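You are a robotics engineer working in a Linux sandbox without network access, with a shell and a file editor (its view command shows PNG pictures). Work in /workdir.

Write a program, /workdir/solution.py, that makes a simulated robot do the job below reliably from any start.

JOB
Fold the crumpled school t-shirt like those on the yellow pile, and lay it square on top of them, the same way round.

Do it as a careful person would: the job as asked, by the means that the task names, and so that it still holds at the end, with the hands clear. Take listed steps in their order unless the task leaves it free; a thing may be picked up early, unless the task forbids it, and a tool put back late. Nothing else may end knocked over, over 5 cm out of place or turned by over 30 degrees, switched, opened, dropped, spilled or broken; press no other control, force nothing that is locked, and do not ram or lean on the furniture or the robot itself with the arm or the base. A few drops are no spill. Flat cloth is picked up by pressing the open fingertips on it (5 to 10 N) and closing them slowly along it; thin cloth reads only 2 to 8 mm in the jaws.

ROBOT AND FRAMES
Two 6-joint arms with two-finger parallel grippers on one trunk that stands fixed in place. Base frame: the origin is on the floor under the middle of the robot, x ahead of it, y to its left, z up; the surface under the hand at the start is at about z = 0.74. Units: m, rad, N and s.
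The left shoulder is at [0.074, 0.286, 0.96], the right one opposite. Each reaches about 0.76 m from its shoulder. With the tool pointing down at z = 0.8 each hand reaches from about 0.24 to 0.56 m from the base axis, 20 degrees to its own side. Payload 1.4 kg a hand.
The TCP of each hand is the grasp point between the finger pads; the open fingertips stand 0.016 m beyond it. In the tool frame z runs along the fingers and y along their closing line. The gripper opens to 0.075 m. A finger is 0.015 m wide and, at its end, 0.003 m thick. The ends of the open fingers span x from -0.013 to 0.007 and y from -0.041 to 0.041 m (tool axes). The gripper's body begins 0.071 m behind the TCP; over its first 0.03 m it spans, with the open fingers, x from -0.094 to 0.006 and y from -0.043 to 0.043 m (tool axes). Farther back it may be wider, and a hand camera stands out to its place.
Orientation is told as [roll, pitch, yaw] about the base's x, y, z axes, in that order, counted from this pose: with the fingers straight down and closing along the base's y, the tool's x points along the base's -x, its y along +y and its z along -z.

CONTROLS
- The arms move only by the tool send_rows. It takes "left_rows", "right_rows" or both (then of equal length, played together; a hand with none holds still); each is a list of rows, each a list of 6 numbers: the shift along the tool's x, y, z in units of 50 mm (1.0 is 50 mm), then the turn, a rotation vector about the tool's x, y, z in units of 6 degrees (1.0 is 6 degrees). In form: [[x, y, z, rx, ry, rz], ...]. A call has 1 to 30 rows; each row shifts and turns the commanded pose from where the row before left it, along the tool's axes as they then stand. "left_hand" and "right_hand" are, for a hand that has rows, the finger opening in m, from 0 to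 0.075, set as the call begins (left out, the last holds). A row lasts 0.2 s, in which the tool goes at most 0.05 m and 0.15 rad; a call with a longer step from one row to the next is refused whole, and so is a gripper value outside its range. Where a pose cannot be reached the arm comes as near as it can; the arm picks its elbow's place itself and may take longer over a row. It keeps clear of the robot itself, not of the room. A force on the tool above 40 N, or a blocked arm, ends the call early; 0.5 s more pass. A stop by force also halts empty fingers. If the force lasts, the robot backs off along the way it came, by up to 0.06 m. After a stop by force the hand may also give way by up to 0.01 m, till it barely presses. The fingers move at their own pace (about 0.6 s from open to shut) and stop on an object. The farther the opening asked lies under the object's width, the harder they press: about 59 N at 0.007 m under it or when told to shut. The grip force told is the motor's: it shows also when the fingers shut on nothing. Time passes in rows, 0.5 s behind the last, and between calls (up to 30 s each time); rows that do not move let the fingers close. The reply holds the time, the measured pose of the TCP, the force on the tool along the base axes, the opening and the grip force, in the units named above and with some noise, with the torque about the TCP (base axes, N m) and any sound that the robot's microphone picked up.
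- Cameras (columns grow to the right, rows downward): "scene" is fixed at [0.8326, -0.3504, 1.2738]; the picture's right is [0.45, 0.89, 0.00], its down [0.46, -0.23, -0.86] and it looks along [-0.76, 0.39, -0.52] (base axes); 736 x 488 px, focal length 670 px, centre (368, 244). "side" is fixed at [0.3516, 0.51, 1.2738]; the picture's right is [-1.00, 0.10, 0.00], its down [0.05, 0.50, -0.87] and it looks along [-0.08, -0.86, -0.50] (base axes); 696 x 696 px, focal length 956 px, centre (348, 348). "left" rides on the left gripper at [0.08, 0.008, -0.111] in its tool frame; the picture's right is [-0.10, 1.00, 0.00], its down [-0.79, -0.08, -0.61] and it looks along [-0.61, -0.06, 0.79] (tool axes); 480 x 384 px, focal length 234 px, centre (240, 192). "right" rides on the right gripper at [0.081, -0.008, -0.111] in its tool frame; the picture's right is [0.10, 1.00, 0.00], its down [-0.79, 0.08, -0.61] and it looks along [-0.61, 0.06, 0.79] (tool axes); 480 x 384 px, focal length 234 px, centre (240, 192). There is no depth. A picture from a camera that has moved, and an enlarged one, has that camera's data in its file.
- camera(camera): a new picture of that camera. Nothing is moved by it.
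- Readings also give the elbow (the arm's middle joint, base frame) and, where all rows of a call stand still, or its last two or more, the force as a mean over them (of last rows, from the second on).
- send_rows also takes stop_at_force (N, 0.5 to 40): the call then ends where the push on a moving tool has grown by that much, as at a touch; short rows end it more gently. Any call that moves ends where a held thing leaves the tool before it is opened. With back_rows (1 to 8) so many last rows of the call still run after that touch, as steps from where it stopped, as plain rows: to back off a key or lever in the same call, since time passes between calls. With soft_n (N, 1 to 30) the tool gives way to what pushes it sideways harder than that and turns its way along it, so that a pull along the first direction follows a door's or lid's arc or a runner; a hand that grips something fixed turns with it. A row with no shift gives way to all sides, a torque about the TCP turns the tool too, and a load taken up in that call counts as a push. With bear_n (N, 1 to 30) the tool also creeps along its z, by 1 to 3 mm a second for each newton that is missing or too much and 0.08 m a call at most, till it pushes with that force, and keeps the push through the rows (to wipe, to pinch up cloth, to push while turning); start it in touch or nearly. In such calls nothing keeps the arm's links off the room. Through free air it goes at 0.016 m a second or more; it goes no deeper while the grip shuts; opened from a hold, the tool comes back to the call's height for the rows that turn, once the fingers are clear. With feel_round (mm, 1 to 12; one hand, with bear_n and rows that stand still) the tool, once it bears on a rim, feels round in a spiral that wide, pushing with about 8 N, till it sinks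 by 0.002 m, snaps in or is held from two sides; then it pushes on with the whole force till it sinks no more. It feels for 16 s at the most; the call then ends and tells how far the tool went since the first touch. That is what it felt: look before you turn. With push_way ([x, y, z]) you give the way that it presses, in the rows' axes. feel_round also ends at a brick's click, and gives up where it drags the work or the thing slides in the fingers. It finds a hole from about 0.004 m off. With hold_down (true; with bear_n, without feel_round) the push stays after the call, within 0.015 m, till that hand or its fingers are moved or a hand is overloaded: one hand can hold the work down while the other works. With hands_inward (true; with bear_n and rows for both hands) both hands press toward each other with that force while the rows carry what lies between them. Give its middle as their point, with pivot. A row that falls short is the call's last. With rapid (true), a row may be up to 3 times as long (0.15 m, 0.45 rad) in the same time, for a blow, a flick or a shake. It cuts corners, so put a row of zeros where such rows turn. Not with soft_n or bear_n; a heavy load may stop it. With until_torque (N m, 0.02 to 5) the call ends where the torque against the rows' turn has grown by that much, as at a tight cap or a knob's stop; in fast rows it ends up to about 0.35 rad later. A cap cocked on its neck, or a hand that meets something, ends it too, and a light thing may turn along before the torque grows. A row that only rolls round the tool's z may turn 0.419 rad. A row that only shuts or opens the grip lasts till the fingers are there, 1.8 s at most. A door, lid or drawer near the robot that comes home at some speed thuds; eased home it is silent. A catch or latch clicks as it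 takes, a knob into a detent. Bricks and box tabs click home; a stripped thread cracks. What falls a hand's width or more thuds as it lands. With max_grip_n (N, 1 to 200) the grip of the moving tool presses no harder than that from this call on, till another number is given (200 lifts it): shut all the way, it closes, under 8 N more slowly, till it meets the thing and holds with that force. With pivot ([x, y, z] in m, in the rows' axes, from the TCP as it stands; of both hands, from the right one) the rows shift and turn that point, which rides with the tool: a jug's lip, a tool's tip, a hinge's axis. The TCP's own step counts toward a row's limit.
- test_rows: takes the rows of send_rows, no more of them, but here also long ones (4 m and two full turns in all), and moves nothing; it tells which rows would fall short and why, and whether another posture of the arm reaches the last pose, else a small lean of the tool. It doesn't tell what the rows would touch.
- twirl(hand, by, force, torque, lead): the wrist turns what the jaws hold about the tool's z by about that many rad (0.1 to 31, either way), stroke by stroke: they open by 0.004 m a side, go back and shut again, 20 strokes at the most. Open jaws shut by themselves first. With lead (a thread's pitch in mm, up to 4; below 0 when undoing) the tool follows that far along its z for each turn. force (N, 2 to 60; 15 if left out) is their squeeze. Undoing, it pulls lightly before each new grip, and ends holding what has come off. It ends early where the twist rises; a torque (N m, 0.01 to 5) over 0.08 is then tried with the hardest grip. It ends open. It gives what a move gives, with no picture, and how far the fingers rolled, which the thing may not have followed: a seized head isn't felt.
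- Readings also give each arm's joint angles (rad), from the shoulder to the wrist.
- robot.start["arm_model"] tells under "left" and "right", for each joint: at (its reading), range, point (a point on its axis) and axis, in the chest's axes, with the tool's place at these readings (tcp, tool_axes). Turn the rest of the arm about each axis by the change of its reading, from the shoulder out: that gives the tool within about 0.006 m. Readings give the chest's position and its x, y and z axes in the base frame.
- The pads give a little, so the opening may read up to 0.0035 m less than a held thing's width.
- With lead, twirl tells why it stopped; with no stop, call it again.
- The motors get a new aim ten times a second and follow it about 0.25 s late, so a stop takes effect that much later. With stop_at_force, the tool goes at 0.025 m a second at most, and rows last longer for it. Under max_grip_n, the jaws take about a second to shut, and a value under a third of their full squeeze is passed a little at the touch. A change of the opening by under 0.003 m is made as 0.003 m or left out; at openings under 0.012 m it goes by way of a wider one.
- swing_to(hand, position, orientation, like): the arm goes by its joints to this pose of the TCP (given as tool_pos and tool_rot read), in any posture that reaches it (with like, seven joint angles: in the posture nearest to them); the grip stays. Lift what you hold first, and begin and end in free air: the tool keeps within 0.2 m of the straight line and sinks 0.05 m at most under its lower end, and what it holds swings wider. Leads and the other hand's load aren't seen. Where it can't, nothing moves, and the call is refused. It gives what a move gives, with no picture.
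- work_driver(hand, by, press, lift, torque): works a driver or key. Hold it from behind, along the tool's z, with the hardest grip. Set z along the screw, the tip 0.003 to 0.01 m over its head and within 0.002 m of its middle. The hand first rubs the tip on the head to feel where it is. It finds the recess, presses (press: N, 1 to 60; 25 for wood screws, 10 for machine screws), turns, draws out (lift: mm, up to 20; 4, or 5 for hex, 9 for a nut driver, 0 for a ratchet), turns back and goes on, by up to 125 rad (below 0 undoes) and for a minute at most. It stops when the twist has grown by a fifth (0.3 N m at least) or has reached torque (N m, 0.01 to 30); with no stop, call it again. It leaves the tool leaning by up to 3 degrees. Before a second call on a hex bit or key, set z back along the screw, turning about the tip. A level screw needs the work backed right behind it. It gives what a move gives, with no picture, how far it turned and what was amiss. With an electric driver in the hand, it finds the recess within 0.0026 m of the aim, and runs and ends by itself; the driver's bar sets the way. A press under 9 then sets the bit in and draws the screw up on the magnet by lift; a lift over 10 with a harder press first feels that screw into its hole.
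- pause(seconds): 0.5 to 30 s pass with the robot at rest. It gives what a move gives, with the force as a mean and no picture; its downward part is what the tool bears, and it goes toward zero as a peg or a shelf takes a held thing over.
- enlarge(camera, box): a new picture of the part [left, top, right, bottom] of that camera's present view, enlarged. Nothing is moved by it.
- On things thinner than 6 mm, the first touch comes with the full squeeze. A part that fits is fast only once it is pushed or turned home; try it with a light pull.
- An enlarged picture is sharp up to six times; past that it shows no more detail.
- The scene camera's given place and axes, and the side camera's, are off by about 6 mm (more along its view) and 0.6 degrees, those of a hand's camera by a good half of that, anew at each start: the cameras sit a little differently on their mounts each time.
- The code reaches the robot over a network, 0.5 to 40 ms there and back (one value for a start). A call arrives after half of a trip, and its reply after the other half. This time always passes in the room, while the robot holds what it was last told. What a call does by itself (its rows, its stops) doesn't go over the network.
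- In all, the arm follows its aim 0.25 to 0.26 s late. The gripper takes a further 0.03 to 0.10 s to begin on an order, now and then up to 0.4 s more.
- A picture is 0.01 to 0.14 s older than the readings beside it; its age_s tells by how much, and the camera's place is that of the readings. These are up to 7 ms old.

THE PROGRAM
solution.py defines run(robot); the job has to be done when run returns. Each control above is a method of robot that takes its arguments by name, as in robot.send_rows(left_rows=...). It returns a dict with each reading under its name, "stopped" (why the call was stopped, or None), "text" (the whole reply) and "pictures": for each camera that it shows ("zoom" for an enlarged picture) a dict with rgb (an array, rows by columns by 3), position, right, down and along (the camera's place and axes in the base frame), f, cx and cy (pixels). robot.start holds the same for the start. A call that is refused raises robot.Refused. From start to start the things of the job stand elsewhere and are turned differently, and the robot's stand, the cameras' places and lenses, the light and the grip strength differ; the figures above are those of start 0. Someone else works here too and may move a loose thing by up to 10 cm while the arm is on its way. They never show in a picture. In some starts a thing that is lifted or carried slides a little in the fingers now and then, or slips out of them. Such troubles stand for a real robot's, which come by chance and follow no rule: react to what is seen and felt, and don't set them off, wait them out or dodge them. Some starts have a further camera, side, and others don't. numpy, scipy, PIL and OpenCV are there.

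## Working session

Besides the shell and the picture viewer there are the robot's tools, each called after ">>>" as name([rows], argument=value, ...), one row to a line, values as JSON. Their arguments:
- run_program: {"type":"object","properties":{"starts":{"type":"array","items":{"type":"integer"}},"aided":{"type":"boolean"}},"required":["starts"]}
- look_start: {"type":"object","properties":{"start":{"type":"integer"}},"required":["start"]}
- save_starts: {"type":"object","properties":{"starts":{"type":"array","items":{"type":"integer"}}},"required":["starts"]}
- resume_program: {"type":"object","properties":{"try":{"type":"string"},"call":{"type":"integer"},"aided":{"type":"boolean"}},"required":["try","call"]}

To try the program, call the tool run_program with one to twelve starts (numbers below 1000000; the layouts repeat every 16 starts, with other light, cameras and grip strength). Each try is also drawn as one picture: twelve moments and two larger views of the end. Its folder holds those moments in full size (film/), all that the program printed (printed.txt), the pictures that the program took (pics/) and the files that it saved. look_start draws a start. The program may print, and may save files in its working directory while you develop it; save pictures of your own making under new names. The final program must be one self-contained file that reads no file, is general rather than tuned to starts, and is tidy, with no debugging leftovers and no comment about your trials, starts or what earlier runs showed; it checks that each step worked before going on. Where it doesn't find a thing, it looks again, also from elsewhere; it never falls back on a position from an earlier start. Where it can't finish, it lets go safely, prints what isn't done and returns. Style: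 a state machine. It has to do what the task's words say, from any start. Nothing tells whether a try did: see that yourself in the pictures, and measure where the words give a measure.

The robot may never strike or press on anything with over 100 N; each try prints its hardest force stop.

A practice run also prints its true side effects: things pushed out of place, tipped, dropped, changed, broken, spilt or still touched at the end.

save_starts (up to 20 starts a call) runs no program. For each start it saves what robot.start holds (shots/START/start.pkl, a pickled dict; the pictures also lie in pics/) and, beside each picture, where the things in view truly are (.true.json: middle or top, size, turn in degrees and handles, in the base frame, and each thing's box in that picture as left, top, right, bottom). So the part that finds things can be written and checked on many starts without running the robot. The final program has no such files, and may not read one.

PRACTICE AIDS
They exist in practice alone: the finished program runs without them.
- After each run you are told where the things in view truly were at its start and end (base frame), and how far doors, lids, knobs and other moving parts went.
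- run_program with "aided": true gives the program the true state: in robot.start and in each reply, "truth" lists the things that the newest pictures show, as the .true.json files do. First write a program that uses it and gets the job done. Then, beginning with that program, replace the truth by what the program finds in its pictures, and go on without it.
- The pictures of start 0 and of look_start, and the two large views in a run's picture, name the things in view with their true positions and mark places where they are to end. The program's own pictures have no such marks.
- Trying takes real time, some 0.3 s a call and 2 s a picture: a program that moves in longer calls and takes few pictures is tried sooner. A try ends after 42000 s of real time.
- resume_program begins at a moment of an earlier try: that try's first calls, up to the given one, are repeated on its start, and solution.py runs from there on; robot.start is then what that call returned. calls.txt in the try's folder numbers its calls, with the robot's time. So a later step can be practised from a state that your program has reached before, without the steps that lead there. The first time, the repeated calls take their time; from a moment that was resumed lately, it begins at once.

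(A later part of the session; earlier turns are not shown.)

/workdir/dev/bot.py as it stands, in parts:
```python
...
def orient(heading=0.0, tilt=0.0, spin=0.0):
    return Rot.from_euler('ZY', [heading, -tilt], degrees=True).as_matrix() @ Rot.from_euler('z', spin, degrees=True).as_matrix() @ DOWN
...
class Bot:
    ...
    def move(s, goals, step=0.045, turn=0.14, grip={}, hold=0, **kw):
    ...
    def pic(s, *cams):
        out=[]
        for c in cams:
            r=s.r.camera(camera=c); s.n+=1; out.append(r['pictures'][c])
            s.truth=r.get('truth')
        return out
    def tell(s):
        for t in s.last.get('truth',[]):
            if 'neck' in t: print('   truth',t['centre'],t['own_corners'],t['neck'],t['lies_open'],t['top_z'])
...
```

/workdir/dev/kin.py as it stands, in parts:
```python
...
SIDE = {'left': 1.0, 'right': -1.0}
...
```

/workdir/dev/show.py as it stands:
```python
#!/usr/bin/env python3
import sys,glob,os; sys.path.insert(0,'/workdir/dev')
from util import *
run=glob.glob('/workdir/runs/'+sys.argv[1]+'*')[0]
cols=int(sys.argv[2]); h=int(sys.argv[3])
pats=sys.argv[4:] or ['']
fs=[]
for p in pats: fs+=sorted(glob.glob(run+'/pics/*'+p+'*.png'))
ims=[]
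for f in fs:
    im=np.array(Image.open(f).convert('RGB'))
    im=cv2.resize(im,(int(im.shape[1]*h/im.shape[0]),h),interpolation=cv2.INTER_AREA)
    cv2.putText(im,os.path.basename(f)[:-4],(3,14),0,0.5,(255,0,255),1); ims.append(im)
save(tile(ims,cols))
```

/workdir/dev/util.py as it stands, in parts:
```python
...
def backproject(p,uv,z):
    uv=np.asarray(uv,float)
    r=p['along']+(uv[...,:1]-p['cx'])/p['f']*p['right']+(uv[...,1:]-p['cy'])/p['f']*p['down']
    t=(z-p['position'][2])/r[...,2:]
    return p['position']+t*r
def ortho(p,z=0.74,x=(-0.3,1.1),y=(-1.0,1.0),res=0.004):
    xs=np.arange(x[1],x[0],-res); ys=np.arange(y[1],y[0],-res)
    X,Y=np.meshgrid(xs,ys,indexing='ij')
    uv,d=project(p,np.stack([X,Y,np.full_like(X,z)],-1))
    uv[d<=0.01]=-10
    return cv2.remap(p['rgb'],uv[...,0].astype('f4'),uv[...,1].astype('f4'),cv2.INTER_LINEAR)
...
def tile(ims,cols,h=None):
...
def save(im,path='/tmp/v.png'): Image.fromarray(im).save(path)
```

>>> resume_program(try="005_start0", call=51, aided=true)

```text
start 0: the program ran to its end; ended at 60 s after 20 calls; force stops 0; side effects: sh tee is still touched; picture: runs/006_start0/film.png
truly, at the start (base frame, m): yellow school t-shirt middle [0.441, -0.003, 0.77], its own corners (two of the hem, then the upper outer ends) [[0.405, 0.003, 0.741], [0.405, 0.061, 0.742], [0.392, 0.022, 0.763], [0.475, 0.002, 0.741]], the middle of its top edge [0.464, 0.065, 0.743], 21% lying open; folded school t-shirt middle [0.355, -0.465, 0.771], turned -89.0 degrees; folded school t-shirt middle [0.365, -0.461, 0.75], turned -91.0 degrees
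truly, at the end (base frame, m): yellow school t-shirt middle [0.438, -0.032, 1.076], its own corners (two of the hem, then the upper outer ends) [[0.433, -0.014, 1.306], [0.46, 0.015, 1.075], [0.451, -0.019, 0.859], [0.44, -0.099, 1.012]], the middle of its top edge [0.437, 0.027, 0.922], 10% lying open; folded school t-shirt middle [0.355, -0.465, 0.771], turned -89.0 degrees; folded school t-shirt middle [0.365, -0.461, 0.75], turned -91.0 degrees
1 t 40.8 right p [ 0.253 -0.4    1.001] err [2.7 0.  0.7] [-0.2  0.2  0.3] F [1.3, -1.7, 1.8] w 0.06 0.0 
2 t 42.6 left p [ 0.385 -0.006  0.849] err [ 0.2  6.4 -1.5] [ 0.3 -0.1  0.5] F [-4.6, 5.4, -0.9] w 0.0749 0.0 
4 t 43.5 left p [ 0.384 -0.006  0.8  ] err [-0.8  6.2  0.1] [0.3 0.2 0.2] F [0.2, 0.0, 2.2] w 0.0399 0.0 
5 t 44.5 left p [ 0.384 -0.007  0.761] err [-1.4  5.3 -0.5] [0.3 0.2 0.1] F [0.7, 0.2, 2.1] w 0.0399 0.3 
6 t 46.2 left p [ 0.383 -0.007  0.759] err [-1.7  5.  -3. ] [0.4 0.2 0.1] F [-2.2, 3.2, 7.0] w 0.0399 0.0 
7 t 49.0 left p [ 0.378 -0.009  0.76 ] err [-6.6  3.3 -2.4] [-0.1  1.3  0.2] F [1.4, -1.8, 9.6] w 0.0027 59.3 
   truth [0.415, -0.134, 0.762] [[0.38, -0.004, 0.743], [0.325, -0.035, 0.76], [0.388, -0.147, 0.768], [0.422, -0.053, 0.764]] [0.456, -0.106, 0.76] 0.22 0.809
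10 t 50.8 left p [ 0.406 -0.05   0.993] err [ 6.3 -0.3 -7.2] [ 0.1  0.3 -0.4] F [-2.7, 4.1, -2.1] w 0.0027 59.8 
   truth [0.45, -0.096, 0.813] [[0.411, -0.049, 0.975], [0.467, 0.012, 0.754], [0.442, -0.105, 0.836], [0.511, -0.025, 0.777]] [0.497, -0.101, 0.77] 0.16 0.999
WARN margin left -0.06750778131956459 (array([-0.693,  0.433,  0.24 ,  1.072, -0.005,  0.001]), np.float64(-0.06750778131956459))
13 t 53.0 left p [ 0.423 -0.002  1.318] err [  3.4  -2.1 -31.9] [ 3.   3.5 -0.2] F [-2.3, 0.9, -2.0] w 0.0027 59.4 [('left hand out of reach, approached as far as the arm can', "row 8 (row 8: the arm can't take that pose from this posture; short by 0.025 m and 0.07 rad)")]
16 t 58.3 left p [ 0.423 -0.004  1.317] err [-0.6 -1.5 -1.4] [-0.1 -0.1 -0.2] F [0.1, 2.1, -3.1] w 0.0027 58.9 
18 t 60.1 left p [ 0.423 -0.004  1.317] err [-0.7 -1.5 -1.3] [-0.1 -0.1 -0.2] F [-1.4, 2.0, -2.1] w 0.0027 59.0 
   truth [0.438, -0.032, 1.076] [[0.433, -0.014, 1.306], [0.459, 0.014, 1.075], [0.451, -0.019, 0.859], [0.44, -0.099, 1.012]] [0.437, 0.026, 0.922] 0.1 1.339
```

```bash
cd /workdir; python3 dev/show.py 006 3 380 
```

```text
(no output)
```

View /tmp/v.png

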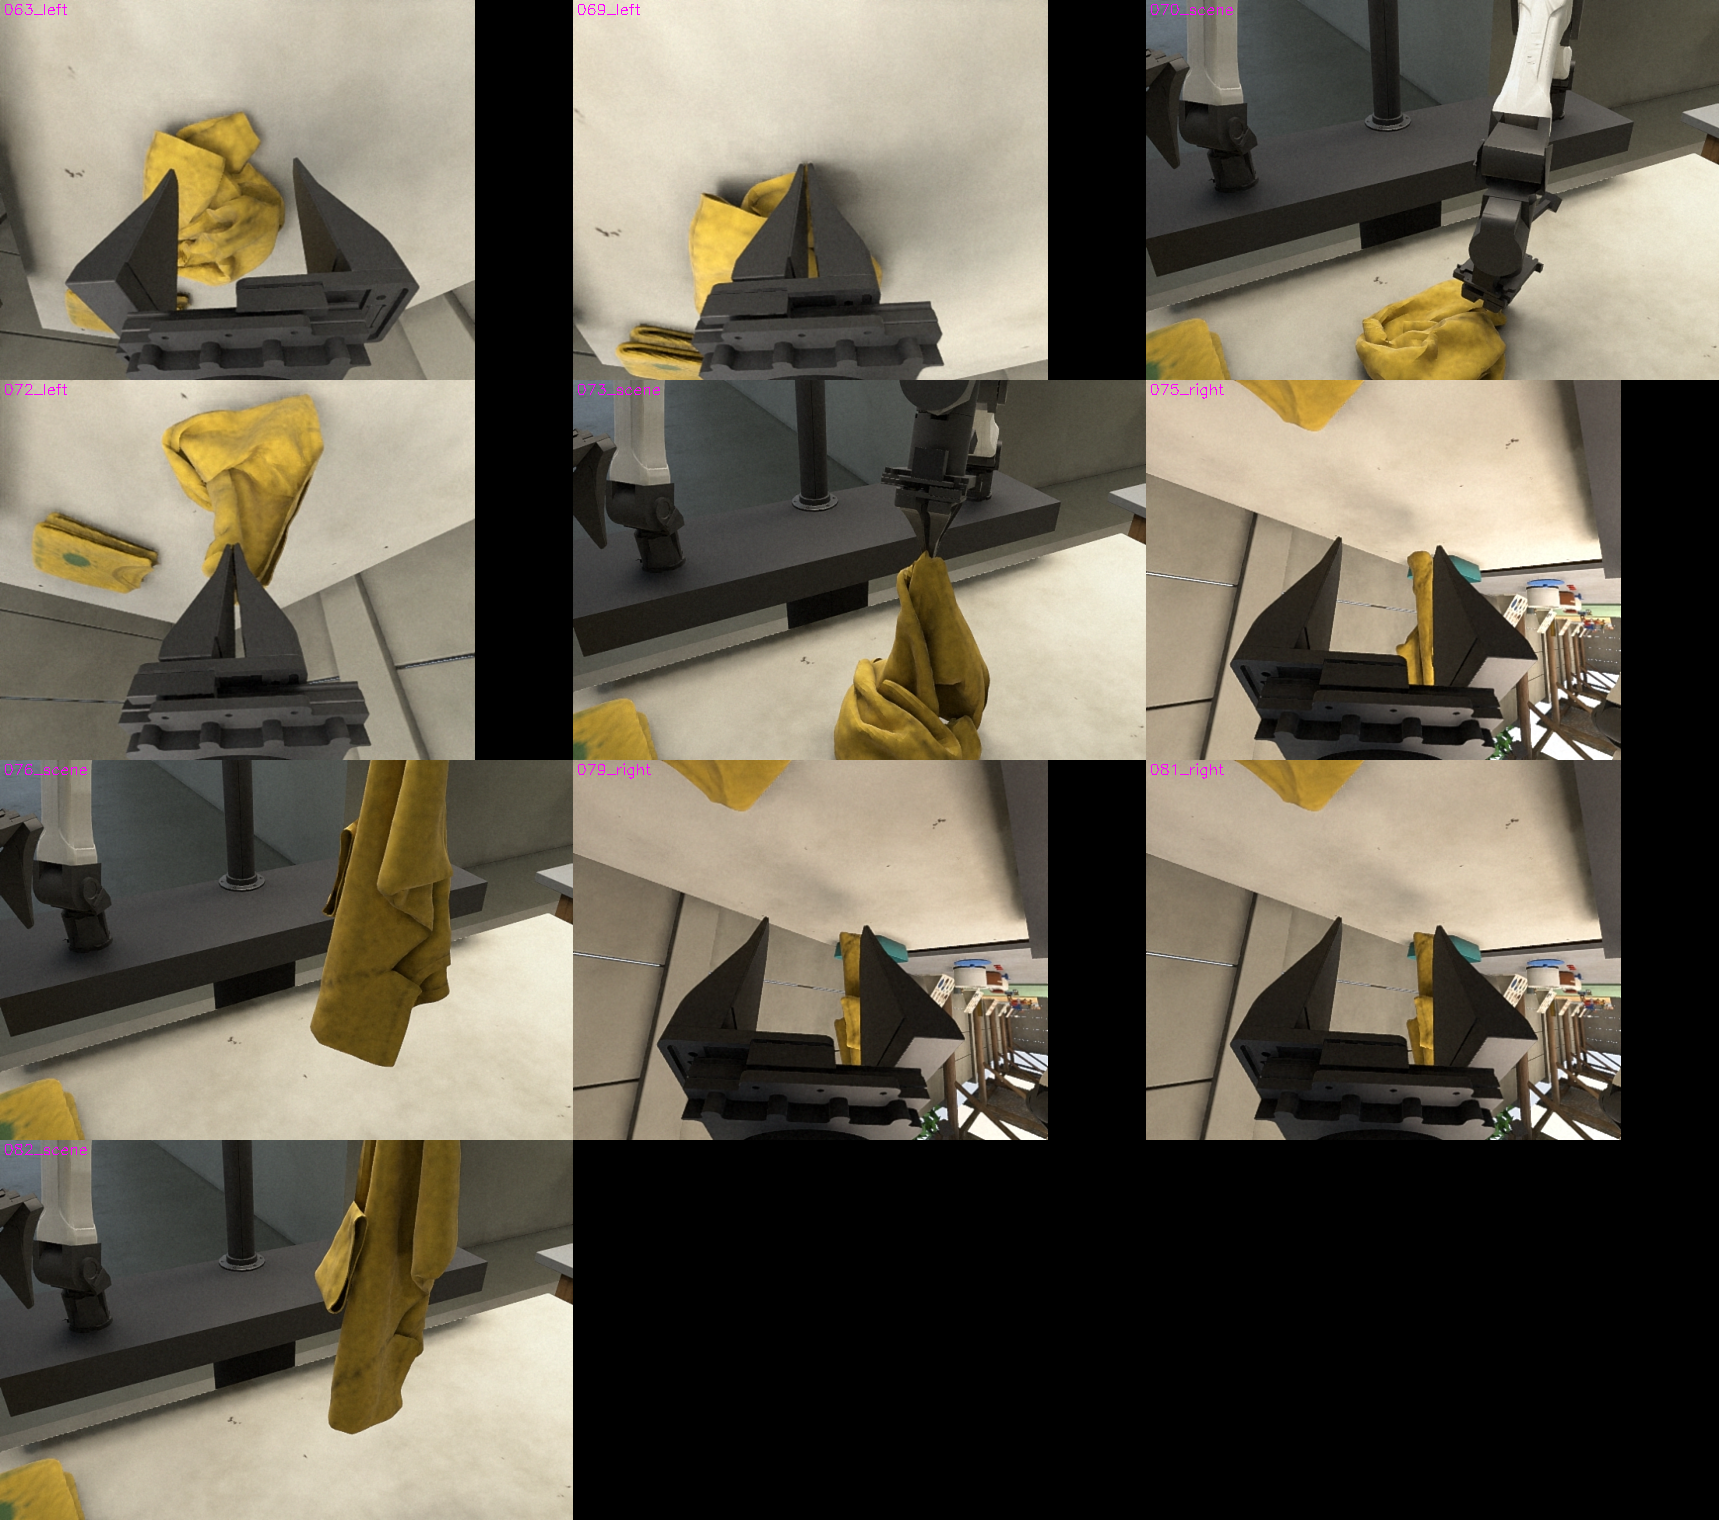

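```bash
cd /workdir; cat > solution.py <<'E'
import sys; sys.path.insert(0,'/workdir/dev')
from bot import *
def run(robot):
    t0=time.time()
    b=Bot(robot)
    b.move({'left':([0.40,-0.15,1.24],orient(-50,70))},hold=2)
    b.move({'left':([0.40,0.1,0.95],orient(-30,30))},step=0.04)
    b.move({'left':([0.40,0.33,0.78],orient(0,10))},step=0.04)
    b.move({'right':([0.25,-0.1,1.02],orient(45,0))})
    b.pic('right','scene'); b.move({'left':b.cmd['left']}); b.tell()
    b.move({'right':([0.2,0.0,1.0],orient(45,0))})
    b.pic('right')
    print(time.time()-t0)
E
```

```text
(no output)
```

>>> resume_program(try="006_start0", call=71, aided=true)

```text
start 0: the program ran to its end; ended at 70 s after 9 calls; force stops 0; side effects: sh tee is still touched; picture: runs/007_start0/film.png
truly, at the start (base frame, m): yellow school t-shirt middle [0.441, -0.003, 0.77], its own corners (two of the hem, then the upper outer ends) [[0.405, 0.003, 0.741], [0.405, 0.061, 0.742], [0.392, 0.022, 0.763], [0.475, 0.002, 0.741]], the middle of its top edge [0.464, 0.065, 0.743], 21% lying open; folded school t-shirt middle [0.355, -0.465, 0.771], turned -89.0 degrees; folded school t-shirt middle [0.365, -0.461, 0.75], turned -91.0 degrees
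truly, at the end (base frame, m): yellow school t-shirt middle [0.426, 0.075, 0.759], its own corners (two of the hem, then the upper outer ends) [[0.405, 0.327, 0.767], [0.426, 0.122, 0.742], [0.446, -0.063, 0.741], [0.474, 0.001, 0.761]], the middle of its top edge [0.389, -0.036, 0.741], 33% lying open; small wash basket middle [0.71, 0.46, 0.777], turned -84.0 degrees
WARN margin left -0.06945019281699105 (array([-0.941,  0.691,  0.24 ,  0.99 ,  0.064, -0.023]), np.float64(-0.06945019281699105))
1 t 61.4 left p [ 0.407 -0.103  1.264] err [ 7.1 46.7 24.3] [-1.2 -1.2  3.1] F [0.4, 1.1, -1.4] w 0.0027 58.9 [('left hand out of reach, approached as far as the arm can', 'row 3 (row 3: the arm is stretched; short by 0.011 m and 0.017 rad)')]
2 t 63.9 left p [0.402 0.098 0.952] err [ 1.9 -1.7  2.2] [-0.1 -0.5 -0.1] F [-0.1, -0.2, 0.6] w 0.0027 59.1 
3 t 66.1 left p [0.401 0.327 0.781] err [ 0.9 -2.6  0.8] [-0.6 -0.6 -0. ] F [-4.3, -1.1, 2.2] w 0.0023 59.1 
4 t 68.0 right p [ 0.248 -0.1    1.02 ] err [-1.5 -0.1  0.5] [ 0.2 -0.   0.1] F [-3.1, -2.8, -2.2] w 0.06 0.1 
7 t 68.8 left p [0.401 0.328 0.781] err [ 0.9 -2.1  0.8] [-0.5 -0.6 -0.1] F [-1.2, -0.8, 0.0] w 0.0023 59.4 
   truth [0.426, 0.075, 0.759] [[0.405, 0.327, 0.767], [0.426, 0.122, 0.742], [0.446, -0.063, 0.741], [0.474, 0.001, 0.761]] [0.389, -0.036, 0.741] 0.33 0.81
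8 t 70.0 right p [ 0.199 -0.     0.999] err [-0.7 -0.4 -0.6] [0.1 0.1 0.2] F [-1.6, -3.2, -1.8] w 0.06 0.0 
156.420414686203
```

```bash
cd /workdir; python3 dev/show.py 007 3 380 
```

```text
(no output)
```

View /tmp/v.png

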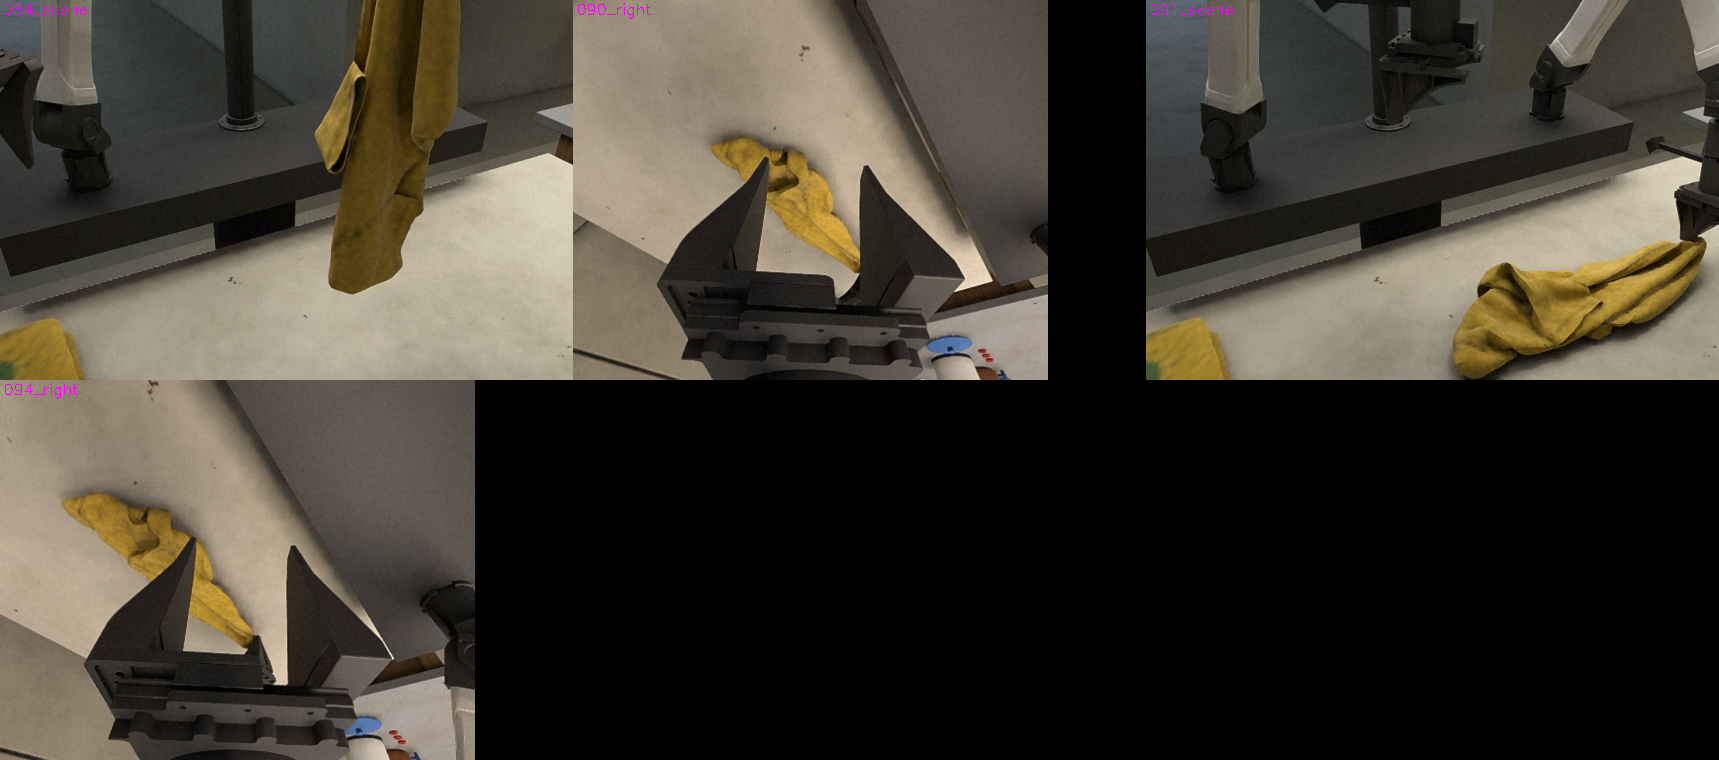

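```bash
cd /workdir
cat > solution.py <<'E'
import sys; sys.path.insert(0,'/workdir/dev')
from bot import *
def run(robot):
    t0=time.time()
    b=Bot(robot,False)
    log=[]
    def snap(cams):
        for c,p in zip(cams,b.pic(*cams)): log.append((c,p,{k:v for k,v in b.last.items() if k not in('pictures','text')},b.truth))
    snap(['scene','side','left','right'])
    views=[(0.20,0,1.02,0,0),(0.20,-35,1.02,0,0),(0.22,35,1.02,0,0),(0.33,40,0.98,0,0),(0.33,0,0.98,0,0),(0.30,-35,0.98,0,0),(0.30,-35,0.98,0,60),(0.30,-35,0.98,0,-50),
           (0.30,-25,0.90,0,0),(0.25,-25,1.08,20,0),(0.42,-10,0.95,0,-80),(0.42,20,0.95,0,80),(0.42,20,0.90,25,0)]
    for r,a,z,tilt,spin in views:
        g={}
        for h,sg in SIDE.items():
            an=np.radians(a*sg)
            g[h]=([0.06+r*np.cos(an),0.3*sg+r*np.sin(an),z],orient(a*sg,tilt,spin*sg))
        b.move(g,hold=1)
        snap(['left','right'])
    pickle.dump(log,open('log.pkl','wb'))
    print('real',time.time()-t0)
E
```

```text
(no output)
```

>>> run_program(starts=[0,1,2,3,4,5,7,8,9,12,13,15], aided=true)

```text
start 0: the program ran to its end; ended at 28 s after 43 calls; force stops 0; side effects: none; picture: runs/008_start0/film.png
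truly, at the start (base frame, m): yellow school t-shirt middle [0.441, -0.003, 0.77], its own corners (two of the hem, then the upper outer ends) [[0.405, 0.003, 0.741], [0.405, 0.061, 0.742], [0.392, 0.022, 0.763], [0.475, 0.002, 0.741]], the middle of its top edge [0.464, 0.065, 0.743], 21% lying open; folded school t-shirt middle [0.355, -0.465, 0.771], turned -89.0 degrees; folded school t-shirt middle [0.365, -0.461, 0.75], turned -91.0 degrees
truly, at the end (base frame, m): yellow school t-shirt middle [0.441, -0.003, 0.77], its own corners (two of the hem, then the upper outer ends) [[0.405, 0.003, 0.741], [0.405, 0.061, 0.742], [0.392, 0.022, 0.763], [0.475, 0.002, 0.741]], the middle of its top edge [0.464, 0.065, 0.743], 21% lying open; folded school t-shirt middle [0.355, -0.465, 0.771], turned -89.0 degrees; folded school t-shirt middle [0.365, -0.461, 0.75], turned -91.0 degrees
WARN margin left -1.0820926535897932 (array([ 0.449,  0.643,  1.092,  1.407,  0.   , -1.296]), np.float64(0.12936286674566366))
WARN margin right -1.0820926535897932 (array([-0.449,  0.643,  1.092,  1.407,  0.   ,  1.296]), np.float64(0.12936286674566366))
real 98.46679520606995

start 1: the program ran to its end; ended at 31 s after 43 calls; force stops 0; side effects: none; picture: runs/008_start1/film.png
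truly, at the start (base frame, m): yellow school t-shirt middle [0.442, -0.376, 0.77], its own corners (two of the hem, then the upper outer ends) [[0.41, -0.358, 0.741], [0.43, -0.303, 0.742], [0.405, -0.336, 0.763], [0.475, -0.383, 0.741]], the middle of its top edge [0.487, -0.32, 0.743], 21% lying open; folded school t-shirt middle [0.355, -0.715, 0.771], turned -89.0 degrees; folded school t-shirt middle [0.365, -0.711, 0.75], turned -91.0 degrees
truly, at the end (base frame, m): yellow school t-shirt middle [0.442, -0.376, 0.77], its own corners (two of the hem, then the upper outer ends) [[0.41, -0.358, 0.741], [0.43, -0.303, 0.742], [0.405, -0.336, 0.763], [0.475, -0.383, 0.741]], the middle of its top edge [0.487, -0.32, 0.743], 21% lying open; folded school t-shirt middle [0.355, -0.715, 0.771], turned -89.0 degrees; folded school t-shirt middle [0.365, -0.711, 0.75], turned -91.0 degrees; small wash basket middle [0.71, 0.21, 0.777], turned -84.0 degrees; filter lid middle [0.41, 0.79, 0.757], turned -90.0 degrees
WARN margin left -1.0820926535897932 (array([ 0.449,  0.643,  1.092,  1.407,  0.   , -1.296]), np.float64(0.12936286674566366))
WARN margin right -1.0820926535897932 (array([-0.449,  0.643,  1.092,  1.407,  0.   ,  1.296]), np.float64(0.12936286674566366))
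real 109.94643568992615

start 2: the program ran to its end; ended at 27 s after 43 calls; force stops 0; side effects: none; picture: runs/008_start2/film.png
truly, at the start (base frame, m): yellow school t-shirt middle [0.399, -0.026, 0.77], its own corners (two of the hem, then the upper outer ends) [[0.363, -0.026, 0.741], [0.353, 0.032, 0.742], [0.347, -0.009, 0.763], [0.432, -0.014, 0.741]], the middle of its top edge [0.411, 0.046, 0.743], 21% lying open; folded school t-shirt middle [0.305, -0.415, 0.771], turned -89.0 degrees; folded school t-shirt middle [0.315, -0.411, 0.75], turned -91.0 degrees
truly, at the end (base frame, m): yellow school t-shirt middle [0.399, -0.026, 0.77], its own corners (two of the hem, then the upper outer ends) [[0.363, -0.026, 0.741], [0.353, 0.032, 0.742], [0.347, -0.009, 0.763], [0.432, -0.014, 0.741]], the middle of its top edge [0.411, 0.046, 0.743], 21% lying open; folded school t-shirt middle [0.305, -0.415, 0.771], turned -89.0 degrees; folded school t-shirt middle [0.315, -0.411, 0.75], turned -91.0 degrees; small wash basket middle [0.66, 0.51, 0.777], turned -84.0 degrees
WARN margin left -1.0820926535897932 (array([ 0.449,  0.643,  1.092,  1.407,  0.   , -1.296]), np.float64(0.12936286674566366))
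WARN margin right -1.0820926535897932 (array([-0.449,  0.643,  1.092,  1.407,  0.   ,  1.296]), np.float64(0.12936286674566366))
real 102.36198139190674

start 3: the program ran to its end; ended at 27 s after 43 calls; force stops 0; side effects: none; picture: runs/008_start3/film.png
truly, at the start (base frame, m): yellow school t-shirt middle [0.411, -0.283, 0.77], its own corners (two of the hem, then the upper outer ends) [[0.375, -0.275, 0.741], [0.378, -0.217, 0.742], [0.364, -0.256, 0.763], [0.445, -0.278, 0.741]], the middle of its top edge [0.437, -0.215, 0.743], 21% lying open; folded school t-shirt middle [0.305, -0.715, 0.771], turned -89.0 degrees
truly, at the end (base frame, m): yellow school t-shirt middle [0.411, -0.283, 0.77], its own corners (two of the hem, then the upper outer ends) [[0.375, -0.275, 0.741], [0.378, -0.217, 0.742], [0.364, -0.256, 0.763], [0.445, -0.278, 0.741]], the middle of its top edge [0.437, -0.215, 0.743], 21% lying open; small wash basket middle [0.66, 0.21, 0.777], turned -84.0 degrees
WARN margin left -1.0820926535897932 (array([ 0.449,  0.643,  1.092,  1.407,  0.   , -1.296]), np.float64(0.12936286674566366))
WARN margin right -1.0820926535897932 (array([-0.449,  0.643,  1.092,  1.407,  0.   ,  1.296]), np.float64(0.12936286674566366))
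real 97.0447998046875

start 4: the program ran to its end; ended at 31 s after 43 calls; force stops 0; side effects: none; picture: runs/008_start4/film.png
truly, at the start (base frame, m): yellow school t-shirt middle [0.343, 0.374, 0.77], its own corners (two of the hem, then the upper outer ends) [[0.332, 0.339, 0.741], [0.274, 0.347, 0.742], [0.312, 0.329, 0.763], [0.343, 0.408, 0.741]], the middle of its top edge [0.279, 0.406, 0.743], 21% lying open
truly, at the end (base frame, m): yellow school t-shirt middle [0.343, 0.374, 0.77], its own corners (two of the hem, then the upper outer ends) [[0.332, 0.339, 0.741], [0.274, 0.347, 0.742], [0.312, 0.329, 0.763], [0.343, 0.408, 0.741]], the middle of its top edge [0.279, 0.406, 0.743], 21% lying open; folded school t-shirt middle [0.715, 0.305, 0.771], turned 1.0 degrees; folded school t-shirt middle [0.711, 0.315, 0.75], turned -1.0 degrees
WARN margin left -1.0820926535897932 (array([ 0.449,  0.643,  1.092,  1.407,  0.   , -1.296]), np.float64(0.12936286674566366))
WARN margin right -1.0820926535897932 (array([-0.449,  0.643,  1.092,  1.407,  0.   ,  1.296]), np.float64(0.12936286674566366))
real 108.41862535476685

start 5: the program ran to its end; ended at 27 s after 43 calls; force stops 0; side effects: none; picture: runs/008_start5/film.png
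truly, at the start (base frame, m): yellow school t-shirt middle [0.5, -0.33, 0.77], its own corners (two of the hem, then the upper outer ends) [[0.464, -0.323, 0.741], [0.465, -0.264, 0.742], [0.452, -0.303, 0.763], [0.533, -0.325, 0.741]], the middle of its top edge [0.524, -0.262, 0.743], 21% lying open; folded school t-shirt middle [0.405, -0.665, 0.771], turned -89.0 degrees; folded school t-shirt middle [0.415, -0.66, 0.75], turned -91.0 degrees
truly, at the end (base frame, m): yellow school t-shirt middle [0.5, -0.33, 0.77], its own corners (two of the hem, then the upper outer ends) [[0.464, -0.323, 0.741], [0.465, -0.264, 0.742], [0.452, -0.303, 0.763], [0.533, -0.325, 0.741]], the middle of its top edge [0.524, -0.262, 0.743], 21% lying open; small wash basket middle [0.76, 0.26, 0.777], turned -84.0 degrees; folded school t-shirt middle [0.405, -0.665, 0.771], turned -89.0 degrees; folded school t-shirt middle [0.415, -0.66, 0.75], turned -91.0 degrees
WARN margin left -1.0820926535897932 (array([ 0.449,  0.643,  1.092,  1.407,  0.   , -1.296]), np.float64(0.12936286674566366))
WARN margin right -1.0820926535897932 (array([-0.449,  0.643,  1.092,  1.407,  0.   ,  1.296]), np.float64(0.12936286674566366))
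real 99.69007468223572

start 7: the program ran to its end; ended at 31 s after 43 calls; force stops 0; side effects: none; picture: runs/008_start7/film.png
truly, at the start (base frame, m): yellow school t-shirt middle [0.448, -0.061, 0.77], its own corners (two of the hem, then the upper outer ends) [[0.414, -0.048, 0.741], [0.426, 0.01, 0.742], [0.406, -0.027, 0.763], [0.482, -0.062, 0.741]], the middle of its top edge [0.485, 0.001, 0.743], 21% lying open; folded school t-shirt middle [0.405, -0.415, 0.771], turned -89.0 degrees; folded school t-shirt middle [0.415, -0.411, 0.75], turned -91.0 degrees
truly, at the end (base frame, m): yellow school t-shirt middle [0.448, -0.061, 0.77], its own corners (two of the hem, then the upper outer ends) [[0.414, -0.048, 0.741], [0.426, 0.01, 0.742], [0.406, -0.027, 0.763], [0.482, -0.062, 0.741]], the middle of its top edge [0.485, 0.001, 0.743], 21% lying open; folded school t-shirt middle [0.405, -0.415, 0.771], turned -89.0 degrees; folded school t-shirt middle [0.415, -0.411, 0.75], turned -91.0 degrees; small wash basket middle [0.76, 0.51, 0.777], turned -84.0 degrees
WARN margin left -1.0820926535897932 (array([ 0.449,  0.643,  1.092,  1.407,  0.   , -1.296]), np.float64(0.12936286674566366))
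WARN margin right -1.0820926535897932 (array([-0.449,  0.643,  1.092,  1.407,  0.   ,  1.296]), np.float64(0.12936286674566366))
real 102.0525290966034

start 8: the program ran to its end; ended at 32 s after 43 calls; force stops 0; side effects: none; picture: runs/008_start8/film.png
truly, at the start (base frame, m): yellow school t-shirt middle [0.459, 0.008, 0.77], its own corners (two of the hem, then the upper outer ends) [[0.429, 0.029, 0.741], [0.454, 0.082, 0.742], [0.426, 0.052, 0.763], [0.492, -0.001, 0.741]], the middle of its top edge [0.509, 0.06, 0.743], 21% lying open; folded school t-shirt middle [0.405, -0.315, 0.771], turned -89.0 degrees; folded school t-shirt middle [0.415, -0.311, 0.75], turned -91.0 degrees
truly, at the end (base frame, m): yellow school t-shirt middle [0.459, 0.008, 0.77], its own corners (two of the hem, then the upper outer ends) [[0.429, 0.029, 0.741], [0.454, 0.082, 0.742], [0.426, 0.052, 0.763], [0.492, -0.001, 0.741]], the middle of its top edge [0.509, 0.06, 0.743], 21% lying open; folded school t-shirt middle [0.405, -0.315, 0.771], turned -89.0 degrees; folded school t-shirt middle [0.415, -0.311, 0.75], turned -91.0 degrees; small wash basket middle [0.76, 0.61, 0.777], turned -84.0 degrees
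WARN margin left -1.0820926535897932 (array([ 0.449,  0.643,  1.092,  1.407,  0.   , -1.296]), np.float64(0.12936286674566366))
WARN margin right -1.0820926535897932 (array([-0.449,  0.643,  1.092,  1.407,  0.   ,  1.296]), np.float64(0.12936286674566366))
real 111.69295191764832

start 9: the program ran to its end; ended at 31 s after 43 calls; force stops 0; side effects: none; picture: runs/008_start9/film.png
truly, at the start (base frame, m): yellow school t-shirt middle [0.317, 0.301, 0.77], its own corners (two of the hem, then the upper outer ends) [[0.285, 0.318, 0.741], [0.304, 0.374, 0.742], [0.279, 0.34, 0.763], [0.351, 0.296, 0.741]], the middle of its top edge [0.361, 0.359, 0.743], 21% lying open; folded school t-shirt middle [0.305, -0.115, 0.771], turned -89.0 degrees; folded school t-shirt middle [0.315, -0.111, 0.75], turned -91.0 degrees
truly, at the end (base frame, m): yellow school t-shirt middle [0.317, 0.301, 0.77], its own corners (two of the hem, then the upper outer ends) [[0.285, 0.318, 0.741], [0.304, 0.374, 0.742], [0.279, 0.34, 0.763], [0.351, 0.296, 0.741]], the middle of its top edge [0.361, 0.359, 0.743], 21% lying open; folded school t-shirt middle [0.305, -0.115, 0.771], turned -89.0 degrees; folded school t-shirt middle [0.315, -0.111, 0.75], turned -91.0 degrees; small wash basket middle [0.66, 0.81, 0.777], turned -84.0 degrees
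WARN margin left -1.0820926535897932 (array([ 0.449,  0.643,  1.092,  1.407,  0.   , -1.296]), np.float64(0.12936286674566366))
WARN margin right -1.0820926535897932 (array([-0.449,  0.643,  1.092,  1.407,  0.   ,  1.296]), np.float64(0.12936286674566366))
real 104.26767253875732

start 12: the program ran to its end; ended at 31 s after 43 calls; force stops 0; side effects: none; picture: runs/008_start12/film.png
truly, at the start (base frame, m): yellow school t-shirt middle [0.502, 0.113, 0.77], its own corners (two of the hem, then the upper outer ends) [[0.465, 0.109, 0.742], [0.449, 0.165, 0.742], [0.448, 0.124, 0.763], [0.533, 0.128, 0.741]], the middle of its top edge [0.505, 0.185, 0.743], 21% lying open
truly, at the end (base frame, m): yellow school t-shirt middle [0.502, 0.113, 0.77], its own corners (two of the hem, then the upper outer ends) [[0.465, 0.109, 0.742], [0.449, 0.165, 0.742], [0.448, 0.124, 0.763], [0.533, 0.128, 0.741]], the middle of its top edge [0.505, 0.185, 0.743], 21% lying open; small wash basket middle [0.283, 0.651, 0.777], turned -39.0 degrees; folded school t-shirt middle [0.686, -0.254, 0.771], turned -44.0 degrees; folded school t-shirt middle [0.69, -0.244, 0.75], turned -46.0 degrees
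WARN margin left -1.0820926535897932 (array([ 0.449,  0.643,  1.092,  1.407,  0.   , -1.296]), np.float64(0.12936286674566366))
WARN margin right -1.0820926535897932 (array([-0.449,  0.643,  1.092,  1.407,  0.   ,  1.296]), np.float64(0.12936286674566366))
real 102.88697981834412

start 13: the program ran to its end; ended at 28 s after 43 calls; force stops 0; side effects: none; picture: runs/008_start13/film.png
truly, at the start (base frame, m): yellow school t-shirt middle [0.356, 0.339, 0.77], its own corners (two of the hem, then the upper outer ends) [[0.339, 0.307, 0.741], [0.283, 0.325, 0.742], [0.317, 0.301, 0.763], [0.361, 0.373, 0.741]], the middle of its top edge [0.299, 0.383, 0.743], 20% lying open
truly, at the end (base frame, m): yellow school t-shirt middle [0.356, 0.339, 0.77], its own corners (two of the hem, then the upper outer ends) [[0.339, 0.307, 0.741], [0.283, 0.325, 0.742], [0.317, 0.301, 0.763], [0.361, 0.373, 0.741]], the middle of its top edge [0.299, 0.383, 0.743], 20% lying open; folded school t-shirt middle [0.815, 0.305, 0.771], turned 1.0 degrees; folded school t-shirt middle [0.811, 0.315, 0.75], turned -1.0 degrees
WARN margin left -1.0820926535897932 (array([ 0.449,  0.643,  1.092,  1.407,  0.   , -1.296]), np.float64(0.12936286674566366))
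WARN margin right -1.0820926535897932 (array([-0.449,  0.643,  1.092,  1.407,  0.   ,  1.296]), np.float64(0.12936286674566366))
real 101.41437935829163

start 15: the program ran to its end; ended at 27 s after 43 calls; force stops 0; side effects: none; picture: runs/008_start15/film.png
truly, at the start (base frame, m): yellow school t-shirt middle [0.419, -0.011, 0.77], its own corners (two of the hem, then the upper outer ends) [[0.392, 0.014, 0.741], [0.424, 0.063, 0.742], [0.392, 0.036, 0.763], [0.45, -0.025, 0.741]], the middle of its top edge [0.475, 0.034, 0.743], 21% lying open; folded school t-shirt middle [0.305, -0.415, 0.771], turned -89.0 degrees; folded school t-shirt middle [0.315, -0.411, 0.75], turned -91.0 degrees
truly, at the end (base frame, m): yellow school t-shirt middle [0.419, -0.011, 0.77], its own corners (two of the hem, then the upper outer ends) [[0.392, 0.014, 0.741], [0.424, 0.063, 0.742], [0.392, 0.036, 0.763], [0.45, -0.025, 0.741]], the middle of its top edge [0.475, 0.034, 0.743], 21% lying open; folded school t-shirt middle [0.305, -0.415, 0.771], turned -89.0 degrees; folded school t-shirt middle [0.315, -0.411, 0.75], turned -91.0 degrees; small wash basket middle [0.66, 0.51, 0.777], turned -84.0 degrees
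WARN margin left -1.0820926535897932 (array([ 0.449,  0.643,  1.092,  1.407,  0.   , -1.296]), np.float64(0.12936286674566366))
WARN margin right -1.0820926535897932 (array([-0.449,  0.643,  1.092,  1.407,  0.   ,  1.296]), np.float64(0.12936286674566366))
real 97.1158196926117
```

```bash
cd /workdir; ls -d runs/008*; for d in runs/008*; do stat -c '%y %n' $d/solution.py $d/log.pkl | cut -c12-19 | tr '\n' ' '; echo; done
```

```text
runs/008_start0
runs/008_start1
runs/008_start12
runs/008_start13
runs/008_start15
runs/008_start2
runs/008_start3
runs/008_start4
runs/008_start5
runs/008_start7
runs/008_start8
runs/008_start9
21:53:07 21:54:47 
21:52:20 21:54:11 
21:53:10 21:54:54 
21:52:20 21:54:03 
21:53:05 21:54:43 
21:52:16 21:54:00 
21:53:07 21:54:45 
21:52:21 21:54:11 
21:52:20 21:54:00 
21:53:08 21:54:51 
21:52:16 21:54:09 
21:53:11 21:54:56 
```

```bash
cd /workdir; cat > /tmp/a.py <<'E'
import sys; sys.path.insert(0,'/workdir/dev')
from util import *
np.set_printoptions(precision=1,suppress=True,linewidth=200)
for s in (0,2,7,8,9,15,4):
    log=pickle.load(open(f'runs/008_start{s}/log.pkl','rb'))
    pile=[t for l in log for t in (l[3] or []) if t['name'].startswith('folded') and t['centre'][2]>0.76][0]
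    c=np.array(pile['centre']); a=np.radians(pile['yaw']+90); R=np.array([[np.cos(a),-np.sin(a)],[np.sin(a),np.cos(a)]])
    out=[]
    for k,(cam,p,rd,tr) in enumerate(log):
        f=cv2.GaussianBlur(p['rgb'].astype('f4'),(0,0),1)
        g=(f[...,1]>f[...,0]*1.15)&(f[...,1]>f[...,2]*1.3)
        n,lab,st,ce=cv2.connectedComponentsWithStats(g.astype('u1'))
        if n<2: continue
        i=1+np.argmax(st[1:,4])
        if st[i,4]<30 or st[i,0]==0 or st[i,1]==0 or st[i,0]+st[i,2]>=g.shape[1]: continue
        P=backproject(p,ce[i]+0.5,0.782)
        d=(P[:2]-c[:2])@R*1000
        if np.linalg.norm(d)<120: out.append(f'{cam[0:2]}{k//2-1}({d[0]:.0f},{d[1]:.0f})')
    print(s,' '.join(out))
E
python3 /tmp/a.py; python3 dev/show.py 008_start8 4 384 003 004 007 010 019 022 025 028
```

```text
0 ri0(-49,24) ri1(-46,16) ri3(-34,6) ri4(-31,5) ri7(-53,35)
2 sc-1(-23,8) ri1(-48,-2) le2(-44,-51) ri3(-54,7) le6(-46,-39) ri7(-40,-1) ri12(-29,-12) ri13(-29,-12)
7 sc-1(-42,23) ri0(-34,41) ri1(-28,25) ri2(-52,51) ri3(-17,-3) ri4(-23,-11) ri5(-25,22) ri7(-43,58) le10(-22,-54) ri12(-18,25)
8 sc-1(-29,-3) ri0(-38,22) ri1(-31,-5) ri2(-32,10) ri3(-43,-20) ri4(-45,-25) ri5(-33,-3) ri6(-37,13) ri7(-37,13) ri9(-40,9) le10(-21,6) ri12(-22,-2)
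9 sc-1(-30,21) si-1(-42,6) ri0(-37,15) ri1(-37,1) ri2(-34,10) le6(-26,15) ri6(-35,7) ri7(-34,9) le8(-27,21) ri8(-34,9) le9(-22,18) ri9(-37,4) le10(-25,7) ri10(-32,6) ri11(-29,-4) ri12(-27,-5)
15 sc-1(-30,25) ri1(-42,9) ri3(-47,13) ri7(-30,7) ri12(-28,-10)
4 le11(-62,5)
```

View /tmp/v.png

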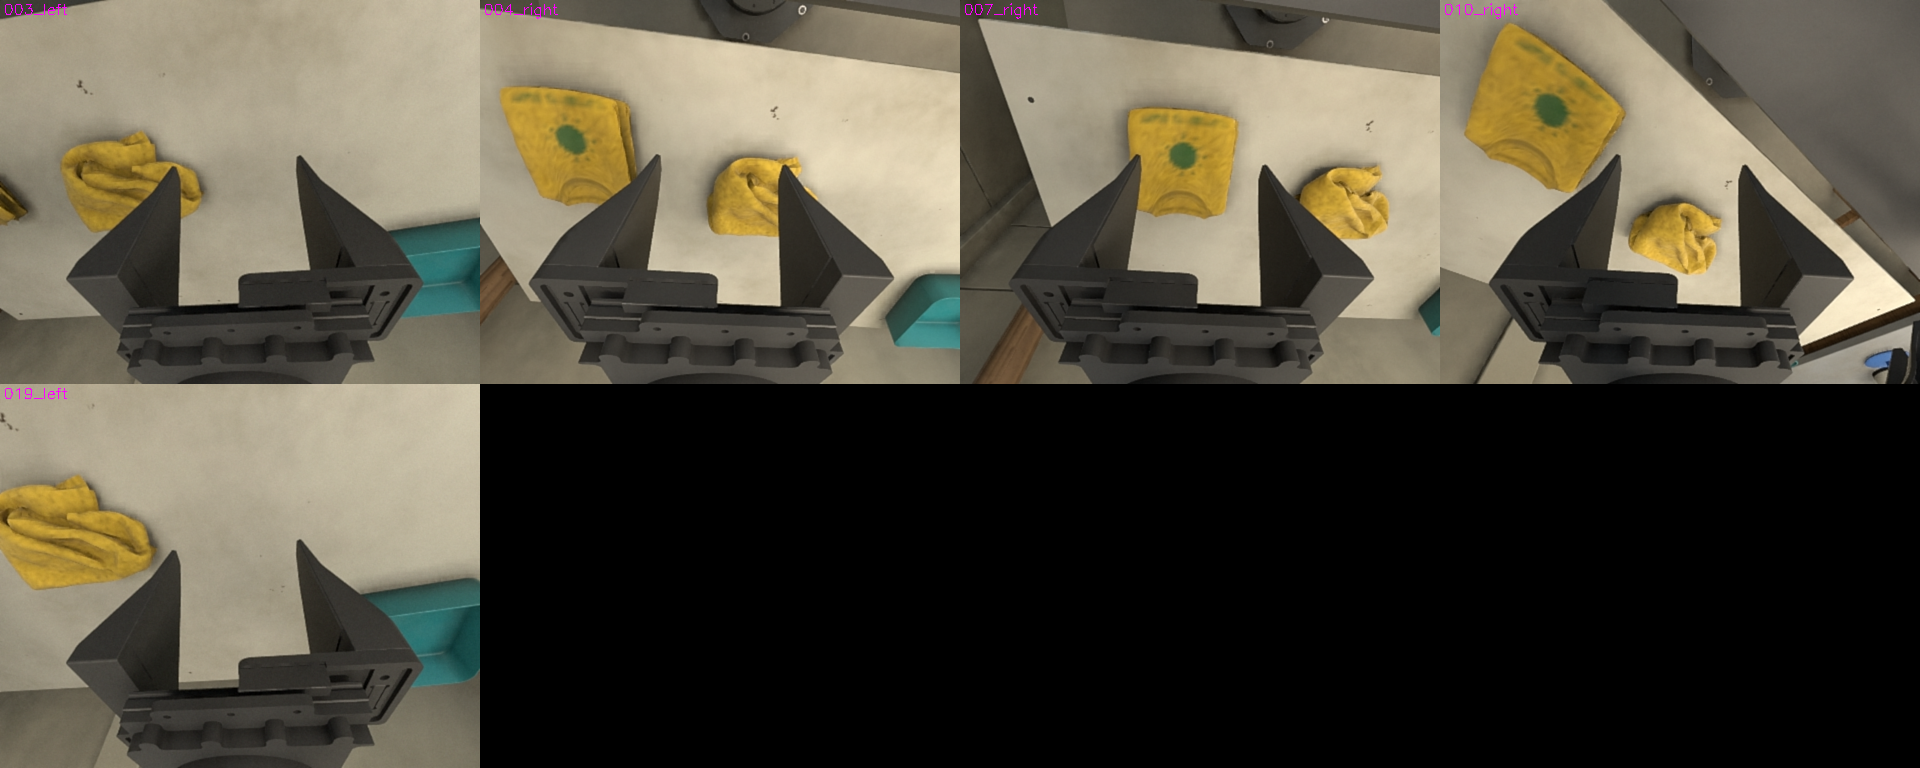

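```bash
cd /workdir; cat > /tmp/a.py <<'E'
import sys; sys.path.insert(0,'/workdir/dev')
from util import *
ims=[]
x=(0.1,0.8);y=(-0.5,0.7);res=0.002
for s,ks in ((8,(0,4,8)),(7,(6,8,9)),(2,(8,9,11))):
    log=pickle.load(open(f'runs/008_start{s}/log.pkl','rb'))
    for k in ks:
        o=ortho(log[k][1],0.74,x,y,res).astype('f4').mean(-1)
        o=np.log(o+5)
        hp=cv2.GaussianBlur(o,(0,0),1.5)-cv2.GaussianBlur(o,(0,0),10)
        ims.append(np.clip(128+hp*4000,0,255).astype('u1'))
save(tile(ims,3))
E
python3 /tmp/a.py
```

```text
(no output)
```

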